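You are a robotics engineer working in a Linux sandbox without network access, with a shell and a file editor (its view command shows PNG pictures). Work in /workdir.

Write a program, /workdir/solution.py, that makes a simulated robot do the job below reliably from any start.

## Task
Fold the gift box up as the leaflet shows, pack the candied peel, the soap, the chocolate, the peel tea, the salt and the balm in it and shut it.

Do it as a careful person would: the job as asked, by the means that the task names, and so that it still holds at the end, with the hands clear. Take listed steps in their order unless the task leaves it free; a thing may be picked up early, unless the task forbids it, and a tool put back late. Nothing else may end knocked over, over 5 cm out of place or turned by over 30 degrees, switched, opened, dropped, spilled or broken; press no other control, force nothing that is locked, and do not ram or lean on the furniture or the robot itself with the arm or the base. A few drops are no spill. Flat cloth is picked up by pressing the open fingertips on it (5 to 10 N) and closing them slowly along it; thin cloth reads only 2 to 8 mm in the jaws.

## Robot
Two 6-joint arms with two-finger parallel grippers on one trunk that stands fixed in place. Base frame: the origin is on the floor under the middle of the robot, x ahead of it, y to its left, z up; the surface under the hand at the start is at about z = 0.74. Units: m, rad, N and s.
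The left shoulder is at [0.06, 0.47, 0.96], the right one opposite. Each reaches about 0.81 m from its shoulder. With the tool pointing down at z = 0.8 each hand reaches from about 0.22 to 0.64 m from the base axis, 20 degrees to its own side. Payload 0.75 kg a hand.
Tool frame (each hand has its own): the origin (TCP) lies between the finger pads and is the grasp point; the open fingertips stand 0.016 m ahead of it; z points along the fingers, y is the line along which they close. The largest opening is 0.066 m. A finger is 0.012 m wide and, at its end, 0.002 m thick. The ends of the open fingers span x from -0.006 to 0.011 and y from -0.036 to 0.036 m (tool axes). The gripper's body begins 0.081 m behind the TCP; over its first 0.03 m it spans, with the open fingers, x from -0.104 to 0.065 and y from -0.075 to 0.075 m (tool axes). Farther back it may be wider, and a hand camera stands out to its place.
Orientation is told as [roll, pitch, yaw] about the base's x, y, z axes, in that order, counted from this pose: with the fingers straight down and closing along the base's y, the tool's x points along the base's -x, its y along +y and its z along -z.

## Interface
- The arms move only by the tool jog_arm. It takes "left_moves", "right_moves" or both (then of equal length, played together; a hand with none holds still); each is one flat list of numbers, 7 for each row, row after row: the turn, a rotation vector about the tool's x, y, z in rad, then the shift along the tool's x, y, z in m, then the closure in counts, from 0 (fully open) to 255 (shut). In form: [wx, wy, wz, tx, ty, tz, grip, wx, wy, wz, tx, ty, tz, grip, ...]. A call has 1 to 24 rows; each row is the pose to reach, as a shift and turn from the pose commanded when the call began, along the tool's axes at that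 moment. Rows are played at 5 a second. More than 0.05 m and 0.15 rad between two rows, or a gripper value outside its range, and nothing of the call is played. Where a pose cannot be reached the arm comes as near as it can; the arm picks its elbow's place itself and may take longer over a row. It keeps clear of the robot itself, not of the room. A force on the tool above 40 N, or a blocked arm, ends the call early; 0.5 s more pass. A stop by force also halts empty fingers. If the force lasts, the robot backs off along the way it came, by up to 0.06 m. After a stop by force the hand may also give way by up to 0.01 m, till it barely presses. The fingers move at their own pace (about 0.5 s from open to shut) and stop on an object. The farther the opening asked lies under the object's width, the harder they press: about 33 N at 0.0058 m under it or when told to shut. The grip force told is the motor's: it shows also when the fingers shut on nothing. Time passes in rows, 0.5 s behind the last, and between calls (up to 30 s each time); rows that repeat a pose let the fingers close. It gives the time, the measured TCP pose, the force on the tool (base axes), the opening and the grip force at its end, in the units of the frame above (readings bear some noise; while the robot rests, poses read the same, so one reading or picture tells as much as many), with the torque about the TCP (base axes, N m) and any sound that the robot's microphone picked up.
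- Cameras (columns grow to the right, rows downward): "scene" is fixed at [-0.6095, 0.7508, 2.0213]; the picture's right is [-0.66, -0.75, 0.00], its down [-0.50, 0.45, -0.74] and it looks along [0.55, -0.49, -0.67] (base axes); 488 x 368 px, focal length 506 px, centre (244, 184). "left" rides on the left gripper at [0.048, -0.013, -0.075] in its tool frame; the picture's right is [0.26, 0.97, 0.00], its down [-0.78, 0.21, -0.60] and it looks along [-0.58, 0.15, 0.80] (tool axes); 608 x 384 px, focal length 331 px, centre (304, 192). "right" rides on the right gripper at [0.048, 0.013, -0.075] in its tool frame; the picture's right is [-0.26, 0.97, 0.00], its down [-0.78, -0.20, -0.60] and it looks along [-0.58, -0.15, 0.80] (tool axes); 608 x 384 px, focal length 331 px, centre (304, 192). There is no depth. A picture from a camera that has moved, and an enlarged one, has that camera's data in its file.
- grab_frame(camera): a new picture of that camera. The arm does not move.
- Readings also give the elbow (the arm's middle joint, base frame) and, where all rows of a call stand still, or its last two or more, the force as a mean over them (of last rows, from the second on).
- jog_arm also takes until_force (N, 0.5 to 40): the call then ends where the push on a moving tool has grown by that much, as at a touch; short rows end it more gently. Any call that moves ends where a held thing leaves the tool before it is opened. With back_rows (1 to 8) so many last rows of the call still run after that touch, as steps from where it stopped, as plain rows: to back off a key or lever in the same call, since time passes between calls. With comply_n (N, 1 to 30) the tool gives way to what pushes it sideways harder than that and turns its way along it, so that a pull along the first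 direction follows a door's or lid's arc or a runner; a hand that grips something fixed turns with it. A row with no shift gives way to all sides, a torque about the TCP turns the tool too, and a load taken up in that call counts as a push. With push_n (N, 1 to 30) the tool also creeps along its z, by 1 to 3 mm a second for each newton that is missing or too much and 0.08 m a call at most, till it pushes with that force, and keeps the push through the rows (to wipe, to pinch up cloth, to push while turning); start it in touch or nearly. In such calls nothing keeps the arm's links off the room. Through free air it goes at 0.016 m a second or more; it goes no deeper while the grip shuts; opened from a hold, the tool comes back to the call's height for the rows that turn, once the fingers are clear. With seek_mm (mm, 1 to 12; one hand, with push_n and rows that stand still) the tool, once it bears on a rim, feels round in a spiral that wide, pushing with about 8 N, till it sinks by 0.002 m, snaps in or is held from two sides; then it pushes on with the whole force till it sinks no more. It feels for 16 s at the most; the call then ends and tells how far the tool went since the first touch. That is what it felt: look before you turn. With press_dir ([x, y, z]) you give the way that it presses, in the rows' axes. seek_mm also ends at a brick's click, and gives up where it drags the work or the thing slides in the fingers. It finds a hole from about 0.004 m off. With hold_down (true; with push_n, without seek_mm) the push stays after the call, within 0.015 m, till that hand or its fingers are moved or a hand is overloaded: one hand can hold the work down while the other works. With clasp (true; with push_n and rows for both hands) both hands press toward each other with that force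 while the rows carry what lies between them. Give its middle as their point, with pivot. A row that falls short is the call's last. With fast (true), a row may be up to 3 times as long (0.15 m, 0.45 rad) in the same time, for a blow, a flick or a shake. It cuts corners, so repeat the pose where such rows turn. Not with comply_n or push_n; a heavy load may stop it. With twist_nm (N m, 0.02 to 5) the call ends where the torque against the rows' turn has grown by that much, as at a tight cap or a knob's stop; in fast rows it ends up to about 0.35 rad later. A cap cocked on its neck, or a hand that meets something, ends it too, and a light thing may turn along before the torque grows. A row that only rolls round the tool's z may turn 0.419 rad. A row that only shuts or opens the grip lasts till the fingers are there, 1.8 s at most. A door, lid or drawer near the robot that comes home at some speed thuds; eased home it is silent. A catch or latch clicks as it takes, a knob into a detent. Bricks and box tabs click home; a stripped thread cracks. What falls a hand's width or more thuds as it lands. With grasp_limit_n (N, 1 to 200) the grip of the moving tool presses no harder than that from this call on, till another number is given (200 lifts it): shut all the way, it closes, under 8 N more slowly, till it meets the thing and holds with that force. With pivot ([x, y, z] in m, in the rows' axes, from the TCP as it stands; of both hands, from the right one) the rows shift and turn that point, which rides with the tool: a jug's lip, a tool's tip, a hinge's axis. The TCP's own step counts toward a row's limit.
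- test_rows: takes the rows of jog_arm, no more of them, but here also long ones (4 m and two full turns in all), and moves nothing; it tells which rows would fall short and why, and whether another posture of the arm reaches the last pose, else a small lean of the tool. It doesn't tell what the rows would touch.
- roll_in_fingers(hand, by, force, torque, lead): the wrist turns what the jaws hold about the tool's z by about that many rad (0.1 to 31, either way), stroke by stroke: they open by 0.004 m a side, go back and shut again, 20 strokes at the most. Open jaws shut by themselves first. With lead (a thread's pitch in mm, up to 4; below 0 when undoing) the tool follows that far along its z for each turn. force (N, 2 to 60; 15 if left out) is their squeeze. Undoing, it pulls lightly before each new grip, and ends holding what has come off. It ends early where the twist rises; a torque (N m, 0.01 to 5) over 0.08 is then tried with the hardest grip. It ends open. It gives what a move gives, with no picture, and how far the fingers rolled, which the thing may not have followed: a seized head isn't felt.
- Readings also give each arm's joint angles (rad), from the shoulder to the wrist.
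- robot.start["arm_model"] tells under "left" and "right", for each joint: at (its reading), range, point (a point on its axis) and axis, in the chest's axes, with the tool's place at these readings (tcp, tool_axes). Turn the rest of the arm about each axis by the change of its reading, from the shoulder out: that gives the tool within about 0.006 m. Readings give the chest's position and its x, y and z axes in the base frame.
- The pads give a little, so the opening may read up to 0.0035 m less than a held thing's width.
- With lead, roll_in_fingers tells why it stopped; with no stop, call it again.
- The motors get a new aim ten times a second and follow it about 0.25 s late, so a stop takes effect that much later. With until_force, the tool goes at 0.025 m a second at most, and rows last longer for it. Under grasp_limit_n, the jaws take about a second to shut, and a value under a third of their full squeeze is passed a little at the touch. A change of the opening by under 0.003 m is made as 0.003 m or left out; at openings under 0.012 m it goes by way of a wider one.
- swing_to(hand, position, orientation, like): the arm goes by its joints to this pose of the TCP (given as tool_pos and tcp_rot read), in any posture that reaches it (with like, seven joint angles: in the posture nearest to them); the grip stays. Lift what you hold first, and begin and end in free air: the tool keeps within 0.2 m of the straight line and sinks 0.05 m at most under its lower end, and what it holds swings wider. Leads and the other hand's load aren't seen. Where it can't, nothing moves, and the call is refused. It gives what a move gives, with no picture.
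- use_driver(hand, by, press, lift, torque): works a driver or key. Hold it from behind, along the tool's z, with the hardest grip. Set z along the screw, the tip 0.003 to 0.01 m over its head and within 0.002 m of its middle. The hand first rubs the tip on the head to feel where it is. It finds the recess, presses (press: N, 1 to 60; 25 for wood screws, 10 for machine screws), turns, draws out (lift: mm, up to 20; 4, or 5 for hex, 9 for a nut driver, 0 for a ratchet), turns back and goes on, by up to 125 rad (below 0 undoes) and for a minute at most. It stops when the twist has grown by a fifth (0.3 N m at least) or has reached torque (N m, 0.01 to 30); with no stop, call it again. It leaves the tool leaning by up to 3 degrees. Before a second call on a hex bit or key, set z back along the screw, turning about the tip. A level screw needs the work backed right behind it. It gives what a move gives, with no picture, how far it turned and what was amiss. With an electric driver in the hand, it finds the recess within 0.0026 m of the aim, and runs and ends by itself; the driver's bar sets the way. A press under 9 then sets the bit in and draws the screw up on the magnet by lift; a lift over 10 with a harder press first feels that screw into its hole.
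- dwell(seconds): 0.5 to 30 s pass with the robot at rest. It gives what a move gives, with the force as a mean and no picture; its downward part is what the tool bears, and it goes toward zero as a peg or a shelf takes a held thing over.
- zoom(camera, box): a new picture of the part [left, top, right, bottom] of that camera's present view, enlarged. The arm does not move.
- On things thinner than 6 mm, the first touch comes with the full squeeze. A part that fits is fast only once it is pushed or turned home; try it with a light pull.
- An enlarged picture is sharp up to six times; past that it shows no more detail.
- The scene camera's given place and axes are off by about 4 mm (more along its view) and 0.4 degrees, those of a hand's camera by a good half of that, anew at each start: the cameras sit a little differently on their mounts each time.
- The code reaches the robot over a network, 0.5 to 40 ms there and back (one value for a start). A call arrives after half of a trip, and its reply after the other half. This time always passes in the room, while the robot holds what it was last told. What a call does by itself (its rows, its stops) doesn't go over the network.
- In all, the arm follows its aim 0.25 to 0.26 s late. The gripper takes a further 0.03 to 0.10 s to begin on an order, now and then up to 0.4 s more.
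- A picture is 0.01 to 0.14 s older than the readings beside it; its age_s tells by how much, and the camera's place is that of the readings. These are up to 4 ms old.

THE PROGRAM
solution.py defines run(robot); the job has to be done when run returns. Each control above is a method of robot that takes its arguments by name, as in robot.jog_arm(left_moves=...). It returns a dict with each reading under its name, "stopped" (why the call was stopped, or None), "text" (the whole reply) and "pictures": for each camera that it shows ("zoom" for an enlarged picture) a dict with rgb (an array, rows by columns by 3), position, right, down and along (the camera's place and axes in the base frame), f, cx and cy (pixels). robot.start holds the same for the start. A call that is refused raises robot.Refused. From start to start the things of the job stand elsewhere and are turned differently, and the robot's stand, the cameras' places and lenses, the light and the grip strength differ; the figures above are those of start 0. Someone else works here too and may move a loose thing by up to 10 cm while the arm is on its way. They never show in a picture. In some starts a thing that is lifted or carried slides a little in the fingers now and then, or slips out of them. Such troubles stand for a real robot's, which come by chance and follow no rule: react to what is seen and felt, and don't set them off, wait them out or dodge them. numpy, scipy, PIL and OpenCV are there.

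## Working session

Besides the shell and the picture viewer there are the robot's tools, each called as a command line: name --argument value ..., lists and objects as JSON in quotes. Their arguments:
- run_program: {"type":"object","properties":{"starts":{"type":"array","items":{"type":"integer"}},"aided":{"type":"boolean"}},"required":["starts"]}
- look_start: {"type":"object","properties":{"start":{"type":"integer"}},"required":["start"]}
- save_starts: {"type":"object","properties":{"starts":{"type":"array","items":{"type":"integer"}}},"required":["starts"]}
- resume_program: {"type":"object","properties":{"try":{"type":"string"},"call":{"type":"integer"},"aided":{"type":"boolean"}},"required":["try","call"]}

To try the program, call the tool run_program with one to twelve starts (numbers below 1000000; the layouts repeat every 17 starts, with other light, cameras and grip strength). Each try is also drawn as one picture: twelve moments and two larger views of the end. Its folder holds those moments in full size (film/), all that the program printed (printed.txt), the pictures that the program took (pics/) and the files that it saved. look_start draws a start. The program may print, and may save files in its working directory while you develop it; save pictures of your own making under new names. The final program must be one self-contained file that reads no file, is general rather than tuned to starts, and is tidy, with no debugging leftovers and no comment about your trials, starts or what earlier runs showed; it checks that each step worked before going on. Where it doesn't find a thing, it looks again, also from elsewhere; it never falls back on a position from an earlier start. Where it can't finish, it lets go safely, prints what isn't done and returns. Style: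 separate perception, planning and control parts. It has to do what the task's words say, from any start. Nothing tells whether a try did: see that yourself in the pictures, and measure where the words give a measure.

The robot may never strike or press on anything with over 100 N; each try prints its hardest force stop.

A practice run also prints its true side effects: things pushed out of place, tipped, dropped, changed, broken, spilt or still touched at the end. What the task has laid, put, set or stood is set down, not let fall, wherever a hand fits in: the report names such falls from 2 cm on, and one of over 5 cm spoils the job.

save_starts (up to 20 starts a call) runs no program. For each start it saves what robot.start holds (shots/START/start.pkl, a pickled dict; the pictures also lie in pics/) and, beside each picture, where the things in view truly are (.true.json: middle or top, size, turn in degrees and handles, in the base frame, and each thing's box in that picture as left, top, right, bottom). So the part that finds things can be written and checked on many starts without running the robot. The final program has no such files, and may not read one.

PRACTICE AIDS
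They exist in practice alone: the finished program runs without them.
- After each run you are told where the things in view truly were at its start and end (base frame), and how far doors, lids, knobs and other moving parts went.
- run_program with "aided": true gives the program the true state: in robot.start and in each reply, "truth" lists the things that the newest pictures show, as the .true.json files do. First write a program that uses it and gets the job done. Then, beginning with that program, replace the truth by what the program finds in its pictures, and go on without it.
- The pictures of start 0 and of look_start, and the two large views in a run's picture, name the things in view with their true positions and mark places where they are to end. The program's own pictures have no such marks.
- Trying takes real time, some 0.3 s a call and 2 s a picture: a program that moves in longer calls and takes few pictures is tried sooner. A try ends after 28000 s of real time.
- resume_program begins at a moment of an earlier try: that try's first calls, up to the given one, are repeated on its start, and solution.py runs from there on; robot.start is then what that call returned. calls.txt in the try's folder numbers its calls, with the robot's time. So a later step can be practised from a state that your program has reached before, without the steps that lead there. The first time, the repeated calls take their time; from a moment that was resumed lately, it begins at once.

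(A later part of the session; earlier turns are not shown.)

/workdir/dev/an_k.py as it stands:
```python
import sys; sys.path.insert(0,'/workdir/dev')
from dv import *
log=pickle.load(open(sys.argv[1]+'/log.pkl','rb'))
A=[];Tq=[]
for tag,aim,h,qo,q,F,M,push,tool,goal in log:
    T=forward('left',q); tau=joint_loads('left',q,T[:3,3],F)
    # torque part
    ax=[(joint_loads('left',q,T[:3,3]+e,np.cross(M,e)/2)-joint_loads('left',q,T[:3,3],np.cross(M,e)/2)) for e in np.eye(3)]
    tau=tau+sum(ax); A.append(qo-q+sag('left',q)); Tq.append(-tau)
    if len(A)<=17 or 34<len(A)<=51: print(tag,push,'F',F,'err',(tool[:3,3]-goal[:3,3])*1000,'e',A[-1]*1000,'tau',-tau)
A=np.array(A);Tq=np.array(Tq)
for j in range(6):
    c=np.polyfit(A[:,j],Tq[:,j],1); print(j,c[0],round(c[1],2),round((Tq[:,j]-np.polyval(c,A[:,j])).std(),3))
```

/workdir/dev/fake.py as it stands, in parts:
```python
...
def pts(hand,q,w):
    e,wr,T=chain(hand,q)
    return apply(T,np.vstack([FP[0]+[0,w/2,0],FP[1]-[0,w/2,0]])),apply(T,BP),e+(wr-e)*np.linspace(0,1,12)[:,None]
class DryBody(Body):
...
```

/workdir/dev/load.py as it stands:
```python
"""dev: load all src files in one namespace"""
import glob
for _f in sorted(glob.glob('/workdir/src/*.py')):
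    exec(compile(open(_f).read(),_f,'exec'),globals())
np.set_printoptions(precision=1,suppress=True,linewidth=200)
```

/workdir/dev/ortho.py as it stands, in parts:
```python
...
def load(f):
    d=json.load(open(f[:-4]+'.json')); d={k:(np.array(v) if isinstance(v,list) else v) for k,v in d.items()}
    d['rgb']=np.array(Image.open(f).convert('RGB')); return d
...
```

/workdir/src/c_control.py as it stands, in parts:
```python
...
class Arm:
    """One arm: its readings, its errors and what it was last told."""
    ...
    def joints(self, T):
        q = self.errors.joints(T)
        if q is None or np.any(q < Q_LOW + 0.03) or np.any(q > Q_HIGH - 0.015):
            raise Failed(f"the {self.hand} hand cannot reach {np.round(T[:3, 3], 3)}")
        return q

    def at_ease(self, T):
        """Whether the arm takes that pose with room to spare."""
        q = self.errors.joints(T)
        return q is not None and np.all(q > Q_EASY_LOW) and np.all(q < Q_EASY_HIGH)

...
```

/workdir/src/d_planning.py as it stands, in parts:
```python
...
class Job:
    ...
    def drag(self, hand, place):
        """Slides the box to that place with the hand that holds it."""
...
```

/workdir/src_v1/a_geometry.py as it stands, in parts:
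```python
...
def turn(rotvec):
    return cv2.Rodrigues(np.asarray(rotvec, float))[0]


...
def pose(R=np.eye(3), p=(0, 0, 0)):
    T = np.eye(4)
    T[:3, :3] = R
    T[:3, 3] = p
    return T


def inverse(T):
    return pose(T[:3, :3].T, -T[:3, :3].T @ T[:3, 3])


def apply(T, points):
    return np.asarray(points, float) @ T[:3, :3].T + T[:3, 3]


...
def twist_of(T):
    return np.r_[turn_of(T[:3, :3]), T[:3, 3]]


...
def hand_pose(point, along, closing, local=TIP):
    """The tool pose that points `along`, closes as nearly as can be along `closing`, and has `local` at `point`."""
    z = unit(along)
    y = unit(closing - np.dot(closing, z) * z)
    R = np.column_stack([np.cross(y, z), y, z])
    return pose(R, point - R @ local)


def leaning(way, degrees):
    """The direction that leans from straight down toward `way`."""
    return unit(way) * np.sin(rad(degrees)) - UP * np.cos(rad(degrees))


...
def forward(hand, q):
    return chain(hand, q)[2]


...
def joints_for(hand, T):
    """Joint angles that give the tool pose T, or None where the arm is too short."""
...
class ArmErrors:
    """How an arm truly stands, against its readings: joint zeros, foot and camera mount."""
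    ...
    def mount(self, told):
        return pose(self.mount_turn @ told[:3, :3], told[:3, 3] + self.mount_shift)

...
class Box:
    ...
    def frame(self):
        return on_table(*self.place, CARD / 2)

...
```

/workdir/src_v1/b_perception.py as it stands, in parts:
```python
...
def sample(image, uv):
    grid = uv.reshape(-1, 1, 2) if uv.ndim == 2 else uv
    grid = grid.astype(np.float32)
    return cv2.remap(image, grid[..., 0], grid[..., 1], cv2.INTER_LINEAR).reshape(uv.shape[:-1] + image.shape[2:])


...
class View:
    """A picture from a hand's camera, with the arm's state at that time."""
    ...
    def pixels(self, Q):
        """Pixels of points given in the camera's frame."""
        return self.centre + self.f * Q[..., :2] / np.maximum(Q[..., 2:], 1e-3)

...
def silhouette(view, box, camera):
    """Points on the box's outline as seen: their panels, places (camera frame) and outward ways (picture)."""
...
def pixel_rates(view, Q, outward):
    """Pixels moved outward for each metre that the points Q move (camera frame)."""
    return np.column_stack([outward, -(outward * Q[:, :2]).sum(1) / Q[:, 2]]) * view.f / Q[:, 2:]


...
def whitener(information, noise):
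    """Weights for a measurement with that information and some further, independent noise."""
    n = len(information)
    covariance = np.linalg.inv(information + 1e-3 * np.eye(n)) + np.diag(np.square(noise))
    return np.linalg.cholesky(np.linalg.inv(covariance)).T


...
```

```bash
cd /workdir && python3 dev/an_k.py runs/024_start11
```

```text
air [0. 0. 0.] F [ 1.9 -0.8  3. ] err [-1.   0.7  1.2] e [ 0.3 17.8  7.5  6.4 -9.2 -4.9] tau [0.1 1.2 1.3 0.1 0.3 0.1]
touch [0. 0. 0.] F [ 2.2 -0.2  2.9] err [-1.3  1.5  0.3] e [ 0.2 16.7  4.1  9.3 -6.8 -6.4] tau [0.3 1.2 1.2 0.2 0.3 0. ]
p [ 0.  0. -4.] F [0.3 0.5 6.4] err [-2.4  1.7 -1.7] e [ 2.2 14.4  6.5  0.1 -3.2  3.6] tau [ 0.2  1.9  0.9  0.  -0.1 -0. ]
p [ 0.  0. -8.] F [-1.   1.7 13.9] err [-2.3  1.8 -1.8] e [ 2.2 19.   9.1  2.  -2.6  2.6] tau [ 0.2  3.8  1.1  0.1 -0.4  0. ]
p [  0.   0. -12.] F [ 0.9 -1.  18.3] err [-2.2  1.8 -1.8] e [ 2.2 23.6  9.7  4.8 -3.   0.6] tau [-0.1  5.6  3.   0.1 -0.   0. ]
p [  0.   0. -16.] F [ 0.  -0.2 21.9] err [-2.3  1.8 -1.8] e [ 2.2 29.2 12.2  2.7 -3.4  3.6] tau [-0.   6.5  3.   0.1 -0.2 -0. ]
p [  0.   0. -20.] F [ 0.3  1.2 21.5] err [-2.3  1.8 -1.8] e [ 2.2 33.8 14.8  3.5 -3.7  3.6] tau [ 0.4  6.5  2.9  0.1 -0.1 -0.1]
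p [  0.   0. -24.] F [-1.2  1.  26.6] err [-2.3  1.8 -1.8] e [ 2.2 38.5 17.4  4.4 -4.1  3.6] tau [ 0.1  7.8  3.1  0.  -0.4 -0.1]
p [  0.   0. -16.] F [-0.4  0.7 17.5] err [-2.3  1.8 -1.8] e [ 2.2 28.3 16.3  0.7 -6.4  5.6] tau [ 0.1  5.2  2.2  0.1 -0.2 -0.1]
p [ 0.  0. -8.] F [-0.8  1.1 13.7] err [-2.3  1.8 -1.8] e [ 2.2 19.  11.1 -1.1 -5.6  5.6] tau [ 0.1  4.   1.4  0.1 -0.3  0. ]
p [0. 0. 0.] F [ 0.1 -0.9  5.9] err [-2.3  1.7 -1.8] e [ 2.2  9.7  6.  -2.8 -4.8  5.6] tau [-0.2  2.   1.2 -0.1  0.2 -0. ]
s [  3.   0. -16.] F [-3.6 -2.2 23.1] err [-2.1  1.8 -1.9] e [-11.2  26.4   9.4  -4.9 -17.4  -2.6] tau [-1.1  6.5  2.4 -0.5 -0.6 -0.1]
s [ -3.   0. -16.] F [ 4.5  1.8 21.2] err [-2.2  1.8 -1.8] e [13.6 30.1 19.1 16.3  8.7 -0.2] tau [1.1 7.1 4.3 0.7 0.5 0.2]
s [  0.   3. -16.] F [-0.8 -7.1 16.6] err [-2.2  1.9 -1.8] e [-12.2  29.8  18.3 -10.7   7.3   7.7] tau [-1.8  5.9  4.3 -0.6  0.9 -0. ]
s [  0.  -3. -16.] F [ 0.5  3.6 24.4] err [-2.1  1.9 -1.8] e [ 16.6  26.7  10.2  19.  -15.    0.5] tau [ 0.9  6.8  2.4  0.5 -0.7  0.1]
s [0. 0. 0.] F [ 0.   0.2 10.4] err [-2.2  1.8 -1.8] e [ 2.2  9.7  4.   0.2 -2.8  2.6] tau [ 0.1  3.2  1.5 -0.  -0.  -0.1]
up [0. 0. 0.] F [-1.4  0.5 -4.9] err [ 0.5 -1.2  2.2] e [ 1.4 -7.8 -4.6 -0.6 -1.8  6.8] tau [-0.1 -1.6 -1.6 -0.1 -0.2 -0. ]
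air [0. 0. 0.] F [ 1.1 -0.9  2.3] err [-2.3 -2.5 -0.6] e [-2.8 12.7 10.   3.4 -3.8 -8.6] tau [ 0.   1.4  1.1  0.   0.3 -0. ]
touch [0. 0. 0.] F [0.7 0.2 3.1] err [-2.6 -2.  -1.2] e [-2.8 11.5  6.3  3.9 -3.  -7.4] tau [ 0.4  1.6  0.9  0.1  0.1 -0. ]
p [ 0.  0. -4.] F [ 0.9 -0.5  5.2] err [-3.3 -1.8 -2.4] e [-2.8 17.5 10.2  4.8  3.7 -7.2] tau [ 0.1  3.   1.8  0.   0.4 -0. ]
p [ 0.  0. -8.] F [-2.5  2.2  9.2] err [-3.4 -1.7 -2.5] e [-2.8 25.6 15.1  1.8  7.3 -4.9] tau [ 0.1  4.4  1.5  0.  -0.2 -0.1]
p [  0.   0. -12.] F [ 4.3 -3.5 12.9] err [-3.4 -1.7 -2.5] e [-2.8 33.7 20.1  2.7 11.  -4.7] tau [ 0.1  7.9  5.5  0.   1.4 -0.1]
p [  0.   0. -16.] F [ 4.7 -2.8 16.2] err [-3.3 -1.7 -2.5] e [-0.8 41.7 25.   0.6 14.6 -1.5] tau [ 0.5  9.7  6.5  0.2  1.6 -0. ]
p [  0.   0. -20.] F [ 6.  -4.7 19.3] err [-3.3 -1.7 -2.5] e [-0.8 49.8 29.9  1.6 18.3 -1.3] tau [ 0.1 11.8  8.1  0.   2.1 -0.1]
p [  0.   0. -24.] F [ 4.2 -2.9 21.1] err [-3.3 -1.6 -2.5] e [-0.8 57.9 34.9  4.6 21.9 -1. ] tau [ 0.2 12.4  7.9  0.1  1.8 -0. ]
p [  0.   0. -16.] F [-2.9  2.2 17.1] err [-3.3 -1.7 -2.5] e [-0.8 41.7 26.   2.7 11.6  0.5] tau [ 0.   8.6  3.6  0.   0.  -0.1]
p [ 0.  0. -8.] F [-0.6 -1.3 13.3] err [-3.3 -1.7 -2.6] e [-0.8 24.6 18.1  1.8  2.3  0.1] tau [-0.7  7.2  3.8 -0.2  0.5 -0.1]
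p [0. 0. 0.] F [ 4.9 -4.4  4.9] err [-3.4 -1.8 -2.6] e [-2.8  9.5  8.3 -0.2 -3.   2.6] tau [-0.2  3.7  3.6 -0.   1.3  0. ]
s [  3.   0. -16.] F [ 0.2 -5.4 18.1] err [-3.2 -1.7 -2.6] e [-22.8  41.8  17.  -11.    7.3   1.3] tau [-2.1 10.3  6.3 -0.7  1.3 -0.1]
s [ -3.   0. -16.] F [ 6.7 -1.4 17.5] err [-4.7 -1.3 -2.6] e [19.1 47.6 24.9 13.3 24.9  3.7] tau [ 1.6 10.8  7.4  0.6  2.1  0.1]
s [  0.   3. -16.] F [-4.9 -2.1 17.5] err [-5.4 -0.3 -2.5] e [-27.9  45.2  28.2 -17.1  11.5   2.6] tau [-2.4  9.   4.1 -0.8  0.2 -0.1]
s [  0.  -3. -16.] F [-3.8  8.4 21.8] err [-5.2 -0.1 -2.6] e [ 26.3  42.2  21.8  15.4 -10.5   3.5] tau [ 2.2  9.9  2.9  0.8 -1.   0.1]
s [0. 0. 0.] F [-2.6  1.9  4.3] err [-3.9 -0.9 -2.7] e [-2.8  9.5  5.2 -0.1 -7.  -0.4] tau [-0.1  1.5 -0.2 -0.  -0.7  0. ]
up [0. 0. 0.] F [-1.   0.6 -5.3] err [-2.1 -1.8 -1.3] e [ -2.1 -11.5 -14.1  -1.5   7.    6.8] tau [-0.1 -2.9 -1.9 -0.1 -0.3  0. ]
0 84.89509682535343 -0.01 0.351
1 239.5860999503912 -0.57 1.063
2 214.8472508969005 -0.25 1.107
3 51.47469357709187 -0.1 0.2
4 86.13142360381865 0.06 0.556
5 4.058944530157213 0.0 0.073
```

```bash
cd /workdir && python3 - <<'E'
import sys; sys.path.insert(0,'/workdir/dev')
from dv import *
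log=pickle.load(open('runs/024_start11/log.pkl','rb'))
for k in range(4):
    tag,aim,h,qo,q,F,M,push,tool,goal=log[17*k+6]
    print(k,(tool[:3,3]-goal[:3,3])*1000,'tip z',(apply(tool,TIP)[2]-TABLE)*1000,np.round(tool[2,:3],2)*100)
s=pickle.load(open('runs/021_start11/drag.pkl','rb'))[1]
for h in HANDS: print(s['B'].arms[h].errors.values*1000)
E
grep -o '"gift box[^}]*}' shots/11/*left.true.json shots/11/pics/*left.true.json 2>/dev/null | head -3; ls shots/11 shots/11/pics; python3 -c "
import json,glob
f=glob.glob('/workdir/shots/11/**/*scene.true.json',recursive=True)[0]
for t in json.load(open(f))[:4] if isinstance(json.load(open(f)),list) else [json.load(open(f))]: print(str(t)[:600])"
```

```text
0 [-2.3  1.8 -1.8] tip z 0.7820332288361875 [   0.   -0. -100.]
1 [ 0.3  1.9 -2.1] tip z 0.5418671235558614 [   0.    0. -100.]
2 [-3.3 -1.7 -2.5] tip z 1.0284602067808235 [-13.  12. -99.]
3 [-1.  -1.  -2.3] tip z 2.514408631033027 [ 35.  31. -88.]
[-11.4   1.   -0.3  38.8  -4.4  23.9  -1.9   0.1   0.5  -1.   -1.7  -0.8  -1.5  -0.1  -2.   -0.5   8.7]
[  7.   -1.3   0.9 -24.1  -3.7  -0.9  -2.4   2.8  -0.5   1.    0.6   0.2  -2.1  -0.2   2.2   3.1   0.5]
shots/11/pics/000_left.true.json:"gift box", "centre": [0.399, 0.06, 0.741], "size": [0.193, 0.163, 0.003], "yaw": 14.0, "tilt": 0, "foot_top_z": [0.74, 0.743], "box": [242, 44, 399, 200]}
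shots/11/pics/000_left.true.json:"gift box inside", "top": [0.398, 0.061, 0.743], "size": [0.166, 0.126], "yaw": 14.0}
shots/11/pics/000_left.true.json:"gift box left side", "centre": [0.278, 0.029, 0.741], "moves": "turns", "axis": [-0.25, 0.97, 0.0], "pivot": [0.305, 0.036, 0.741], "now": 0.0, "shut_open": [90.0, 0.0], "box": [243, 0, 404, 49]}
shots/11:
pics
start.pkl

shots/11/pics:
000_left.json
000_left.png
000_left.true.json
000_right.json
000_right.png
000_right.true.json
000_scene.json
000_scene.png
000_scene.true.json
{'time_s': 0.0, 'things': [{'name': 'gift box', 'centre': [0.399, 0.06, 0.741], 'size': [0.193, 0.163, 0.003], 'yaw': 14.0, 'tilt': 0, 'foot_top_z': [0.74, 0.743], 'box': [152, 99, 251, 179]}, {'name': 'candied peel', 'centre': [0.353, -0.23, 0.749], 'size': [0.052, 0.042, 0.018], 'yaw': -71.0, 'tilt': 0, 'foot_top_z': [0.74, 0.758], 'box': [284, 197, 314, 224]}, {'name': 'gift box inside', 'top': [0.398, 0.061, 0.743], 'size': [0.166, 0.126], 'yaw': 14.0}, {'name': 'soap', 'centre': [0.479, -0.242, 0.749], 'size': [0.052, 0.04, 0.018], 'yaw': -123.0, 'tilt': 0, 'foot_top_z': [0.74, 0.758], 'b
```

```bash
cd /workdir
cat > dev/an_views.py <<'E'
"""greedy choice of calibration views"""
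import sys; sys.path.insert(0,'/workdir/dev')
from fake import *
B=DryBody(); s=B.robot.start; n=17
def tool(hand,point,way,slope,dist):
    way=turn([0,0,rad(way)*MIRROR[hand]])[:,0]; right=np.cross(UP,way); along=leaning(way,100-slope); place=point-dist*leaning(way,90-slope)
    return pose(np.column_stack([right,np.cross(along,right),along]),place)@inverse(B.arms[hand].told_mount)
def jac(f,m):
    return np.array([(f(np.eye(m)[i]*1e-5)-f(np.zeros(m)))/1e-5 for i in range(m)]).T
for hand in HANDS:
    arm=B.arms[hand]; v=View(s['pictures'][hand],hand,arm.told_mount,OPEN,ArmErrors(hand)); C=[]
    for way in range(-30,181,30):
      for slope in (40,55,70,85,100):
        for dist in (0.22,0.3):
          for dy in ((0.0,0.12) if hand=='left' else (-0.04,)):
            Ts=[tool(hand,vec(x,y+dy,TABLE),way,slope,dist) for x,y in ((.42,.05),(.39,.02),(.46,.08),(.46,.02),(.39,.08))]
            if not all(arm.at_ease(T) for T in Ts): continue
            P=[np.vstack(pts(hand,arm.joints(T),OPEN)) for T in Ts]; P=np.vstack(P)
            if P[:,2].min()<TABLE+0.07 or np.maximum(P[:,0]-0.183,P[:,2]-0.835).min()<0.05 or np.maximum.reduce([0.61+(P[:,2]-TABLE)*0.35-P[:,0],P[:,1]-0.2,P[:,2]-1.05]).min()<0.06: continue
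            T=Ts[0]; q=arm.joints(T); cam=T@arm.told_mount; box=Box([.42,.05,0]); _,Q,o=silhouette(v,box,cam); k=sample(v.hidden,v.pixels(Q))<0.5
            if k.sum()<130: continue
            r=pixel_rates(v,Q[k],o[k]); Jc=-np.hstack([np.cross(Q[k],r),r]); W=whitener(Jc.T@Jc/4,[0.0015]*3+[0.0004]*3)
            J=jac(lambda x:twist_of(inverse(Box(box.place+x[n:]).frame@inverse(box.frame)@cam)@ArmErrors(hand,x[:n]).tool(q,T)@ArmErrors(hand,x[:n]).mount(arm.told_mount)),n+3)
            C.append(((way,slope,dist,dy),(W@J).T@(W@J),k.sum()))
    I=np.diag(1/np.r_[ArmErrors.SPREAD,.005,.005,.02]**2)
    Jt=jac(lambda x:apply(inverse(ArmErrors(hand,x[:n]).mount(arm.told_mount)),TIP),n+3); I=I+Jt.T@np.diag(1/vec(.0005,.0005,.002)**2)@Jt
    work=[];rng=np.random.default_rng(0)
    while len(work)<30:
        p=rng.uniform([.27,-.05,.75],[.55,.4,.8]) if hand=='left' else rng.uniform([.3,-.35,.75],[.55,.08,.8]); R=turn(np.append(rng.normal(0,0.35,2),0))@turn([0,0,rng.uniform(-2.5,2.5)])@DOWN_POSE; T=pose(R,p)
        if arm.at_ease(T):
            q=arm.joints(T); work.append(jac(lambda x:twist_of(inverse(Box(box.place+x[n:]).frame@inverse(box.frame)@T)@ArmErrors(hand,x[:n]).tool(q,T))*[.1,.1,.1,1,1,1],n+3))
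    Wk=np.vstack(work); cost=lambda I:np.sqrt(np.trace(Wk@np.linalg.solve(I,Wk.T))/30)*1000
    print(hand,len(C))
    for k in range(7):
        c=min(C,key=lambda c:cost(I+c[1])); I=I+c[1]; C.remove(c); print(c[0],c[2],round(cost(I),2))
E
sed -i 's/^STIFFNESS = .*/STIFFNESS = vec(85, 240, 215, 52, 80, 10)/' src/c_control.py; python3 dev/an_views.py
```

```text
left 25
(120, 55, 0.22, 0.12) 146 4.81
(150, 100, 0.3, 0.12) 143 2.54
(60, 40, 0.3, 0.12) 173 1.91
(-30, 85, 0.3, 0.12) 142 1.54
(120, 40, 0.3, 0.12) 179 1.34
(60, 40, 0.3, 0.0) 131 1.24
(-30, 55, 0.3, 0.12) 149 1.17
right 9
(90, 40, 0.3, -0.04) 210 4.63
(30, 55, 0.3, -0.04) 156 2.71
(60, 40, 0.3, -0.04) 197 2.35
(90, 55, 0.3, -0.04) 215 2.09
(60, 40, 0.22, -0.04) 160 1.96
(90, 55, 0.22, -0.04) 163 1.84
(90, 40, 0.22, -0.04) 157 1.81
```

```bash
cd /workdir && cat > dev/an_views.py <<'E'
"""greedy choice of calibration views"""
import sys; sys.path.insert(0,'/workdir/dev')
from fake import *
import itertools
B=DryBody(); s=B.robot.start; n=17
boxes=[Box(p) for p in ((.42,.05,0),(.39,.02,.55),(.46,.08,-.55),(.46,.02,.3),(.39,.08,-.3))]
def jac(f,m):
    return np.array([(f(np.eye(m)[i]*1e-5)-f(np.zeros(m)))/1e-5 for i in range(m)]).T
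def clear(hand,q):
    P=np.vstack(pts(hand,q,OPEN)); return min(P[:,2].min()-TABLE-0.02,np.maximum(P[:,0]-0.183,P[:,2]-0.835).min(),np.maximum.reduce([0.61+(P[:,2]-TABLE)*0.35-P[:,0],P[:,1]-0.2,P[:,2]-1.05]).min())
for hand in HANDS:
    arm=B.arms[hand]; v=View(s['pictures'][hand],hand,arm.told_mount,OPEN,ArmErrors(hand)); C=[]; rng=np.random.default_rng(0); box=boxes[0]
    while len(C)<350:
        p=rng.uniform([0.22,-0.3,0.82],[0.55,0.4,1.0]); R=turn(np.append(rng.normal(0,0.45,2),0))@turn([0,0,rng.uniform(-3.1,3.1)])@DOWN_POSE
        if not arm.at_ease(pose(R,p)): continue
        q=np.round(arm.joints(pose(R,p))*20)/20; T=forward(hand,q); cam=T@arm.told_mount
        if abs(q[3])>1.8 or abs(q[5])>2.7 or clear(hand,q)<0.06: continue
        cnt=[]
        for b in boxes[::-1]:
            _,Q,o=silhouette(v,b,cam); k=sample(v.hidden,v.pixels(Q))<0.5 if len(Q) else np.zeros(0); cnt.append(k.sum())
            if cnt[-1]<135: break
        if min(cnt)<135: continue
        r=pixel_rates(v,Q[k],o[k]); Jc=-np.hstack([np.cross(Q[k],r),r]); W=whitener(Jc.T@Jc/4,[0.0015]*3+[0.0004]*3)
        J=jac(lambda x:twist_of(inverse(Box(box.place+x[n:]).frame@inverse(box.frame)@cam)@ArmErrors(hand,x[:n]).tool(q,T)@ArmErrors(hand,x[:n]).mount(arm.told_mount)),n+3)
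        C.append((q,(W@J).T@(W@J),min(cnt)))
    I=np.diag(1/np.r_[ArmErrors.SPREAD,.005,.005,.02]**2)
    Jt=jac(lambda x:apply(inverse(ArmErrors(hand,x[:n]).mount(arm.told_mount)),TIP),n+3); I=I+Jt.T@np.diag(1/vec(.0005,.0005,.002)**2)@Jt
    work=[]
    while len(work)<30:
        p=rng.uniform([.27,-.05,.75],[.55,.4,.8]) if hand=='left' else rng.uniform([.3,-.35,.75],[.55,.08,.8]); R=turn(np.append(rng.normal(0,0.35,2),0))@turn([0,0,rng.uniform(-2.5,2.5)])@DOWN_POSE; T=pose(R,p)
        if arm.at_ease(T):
            q=arm.joints(T); work.append(jac(lambda x:twist_of(inverse(Box(box.place+x[n:]).frame@inverse(box.frame)@T)@ArmErrors(hand,x[:n]).tool(q,T))*[.1,.1,.1,1,1,1],n+3))
    Wk=np.vstack(work); cost=lambda I:np.sqrt(np.trace(Wk@np.linalg.solve(I,Wk.T))/30)*1000
    ch=[]
    for k in range(7):
        i=min(range(len(C)),key=lambda i:cost(I+C[i][1])); c=C.pop(i); I=I+c[1]; ch.append(c[0]); print(c[2],round(cost(I),2),end='; ')
    park=joints_for(hand,hand_pose(vec(0.33,-0.36*MIRROR[hand],0.95),-UP,vec(0,1,0))); Q=[park]+ch
    D=np.array([[abs(a-b).max()+100*max(0,0.045-min(clear(hand,a+t*(b-a)) for t in np.linspace(0,1,8))) for a in Q] for b in Q])
    o=min(itertools.permutations(range(1,8)),key=lambda o:sum(D[a,b] for a,b in zip((0,)+o,o+(0,))))
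    print(hand,[round(D[a,b],1) for a,b in zip((0,)+o,o+(0,))])
    for i in o: print(tuple(float(x) for x in np.round(Q[i],2)),np.round(forward(hand,Q[i])[:3,3]*1000))
E
time python3 dev/an_views.py
```

```text
136 5.55; 201 2.28; 137 1.53; 159 1.24; 169 1.06; 157 0.96; 144 0.89; left [np.float64(0.8), np.float64(1.5), np.float64(1.2), np.float64(1.3), np.float64(1.2), np.float64(0.8), np.float64(2.5), np.float64(0.9)]
(-0.15, 0.3, 2.1, 0.85, 1.5, -0.1) [340. 361. 909.]
(0.35, 0.2, 2.0, 0.15, 0.35, -1.65) [500. 298. 901.]
(0.2, -0.1, 2.6, 1.3, 0.5, -2.1) [329. 321. 868.]
(0.45, 0.65, 1.3, -0.0, 1.35, -2.15) [489. 263. 855.]
(1.4, 0.55, 1.5, -1.25, 1.0, -2.35) [310. -40. 950.]
(1.55, 0.1, 2.3, -1.65, 1.05, -1.85) [240. 105. 967.]
(1.2, 0.6, 1.15, -0.1, 1.7, 0.65) [243.  55. 931.]
153 4.59; 166 2.05; 148 1.48; 137 1.1; 139 1.0; 254 0.91; 184 0.86; right [np.float64(0.9), np.float64(2.1), np.float64(1.6), np.float64(1.2), np.float64(2.1), np.float64(1.7), np.float64(1.2), np.float64(1.6)]
(0.6, 0.2, 2.1, -0.25, 0.4, -0.5) [ 425. -244.  864.]
(1.4, 0.45, 1.6, -1.1, 0.75, -2.6) [273.  53. 944.]
(0.6, 0.9, 0.85, 0.4, 1.6, -1.05) [ 452. -107.  867.]
(0.1, 0.45, 2.0, 0.95, 1.3, -1.3) [ 366. -282.  861.]
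(1.4, 0.5, 1.4, -0.55, 1.6, 0.8) [234. -74. 939.]
(0.3, 0.75, 1.4, 1.1, 1.15, 2.55) [ 511. -161.  861.]
(0.15, -0.3, 2.6, 1.6, 0.8, 1.5) [ 334. -284.  975.]
real	0m36.130s
user	0m35.528s
sys	0m0.120s
```

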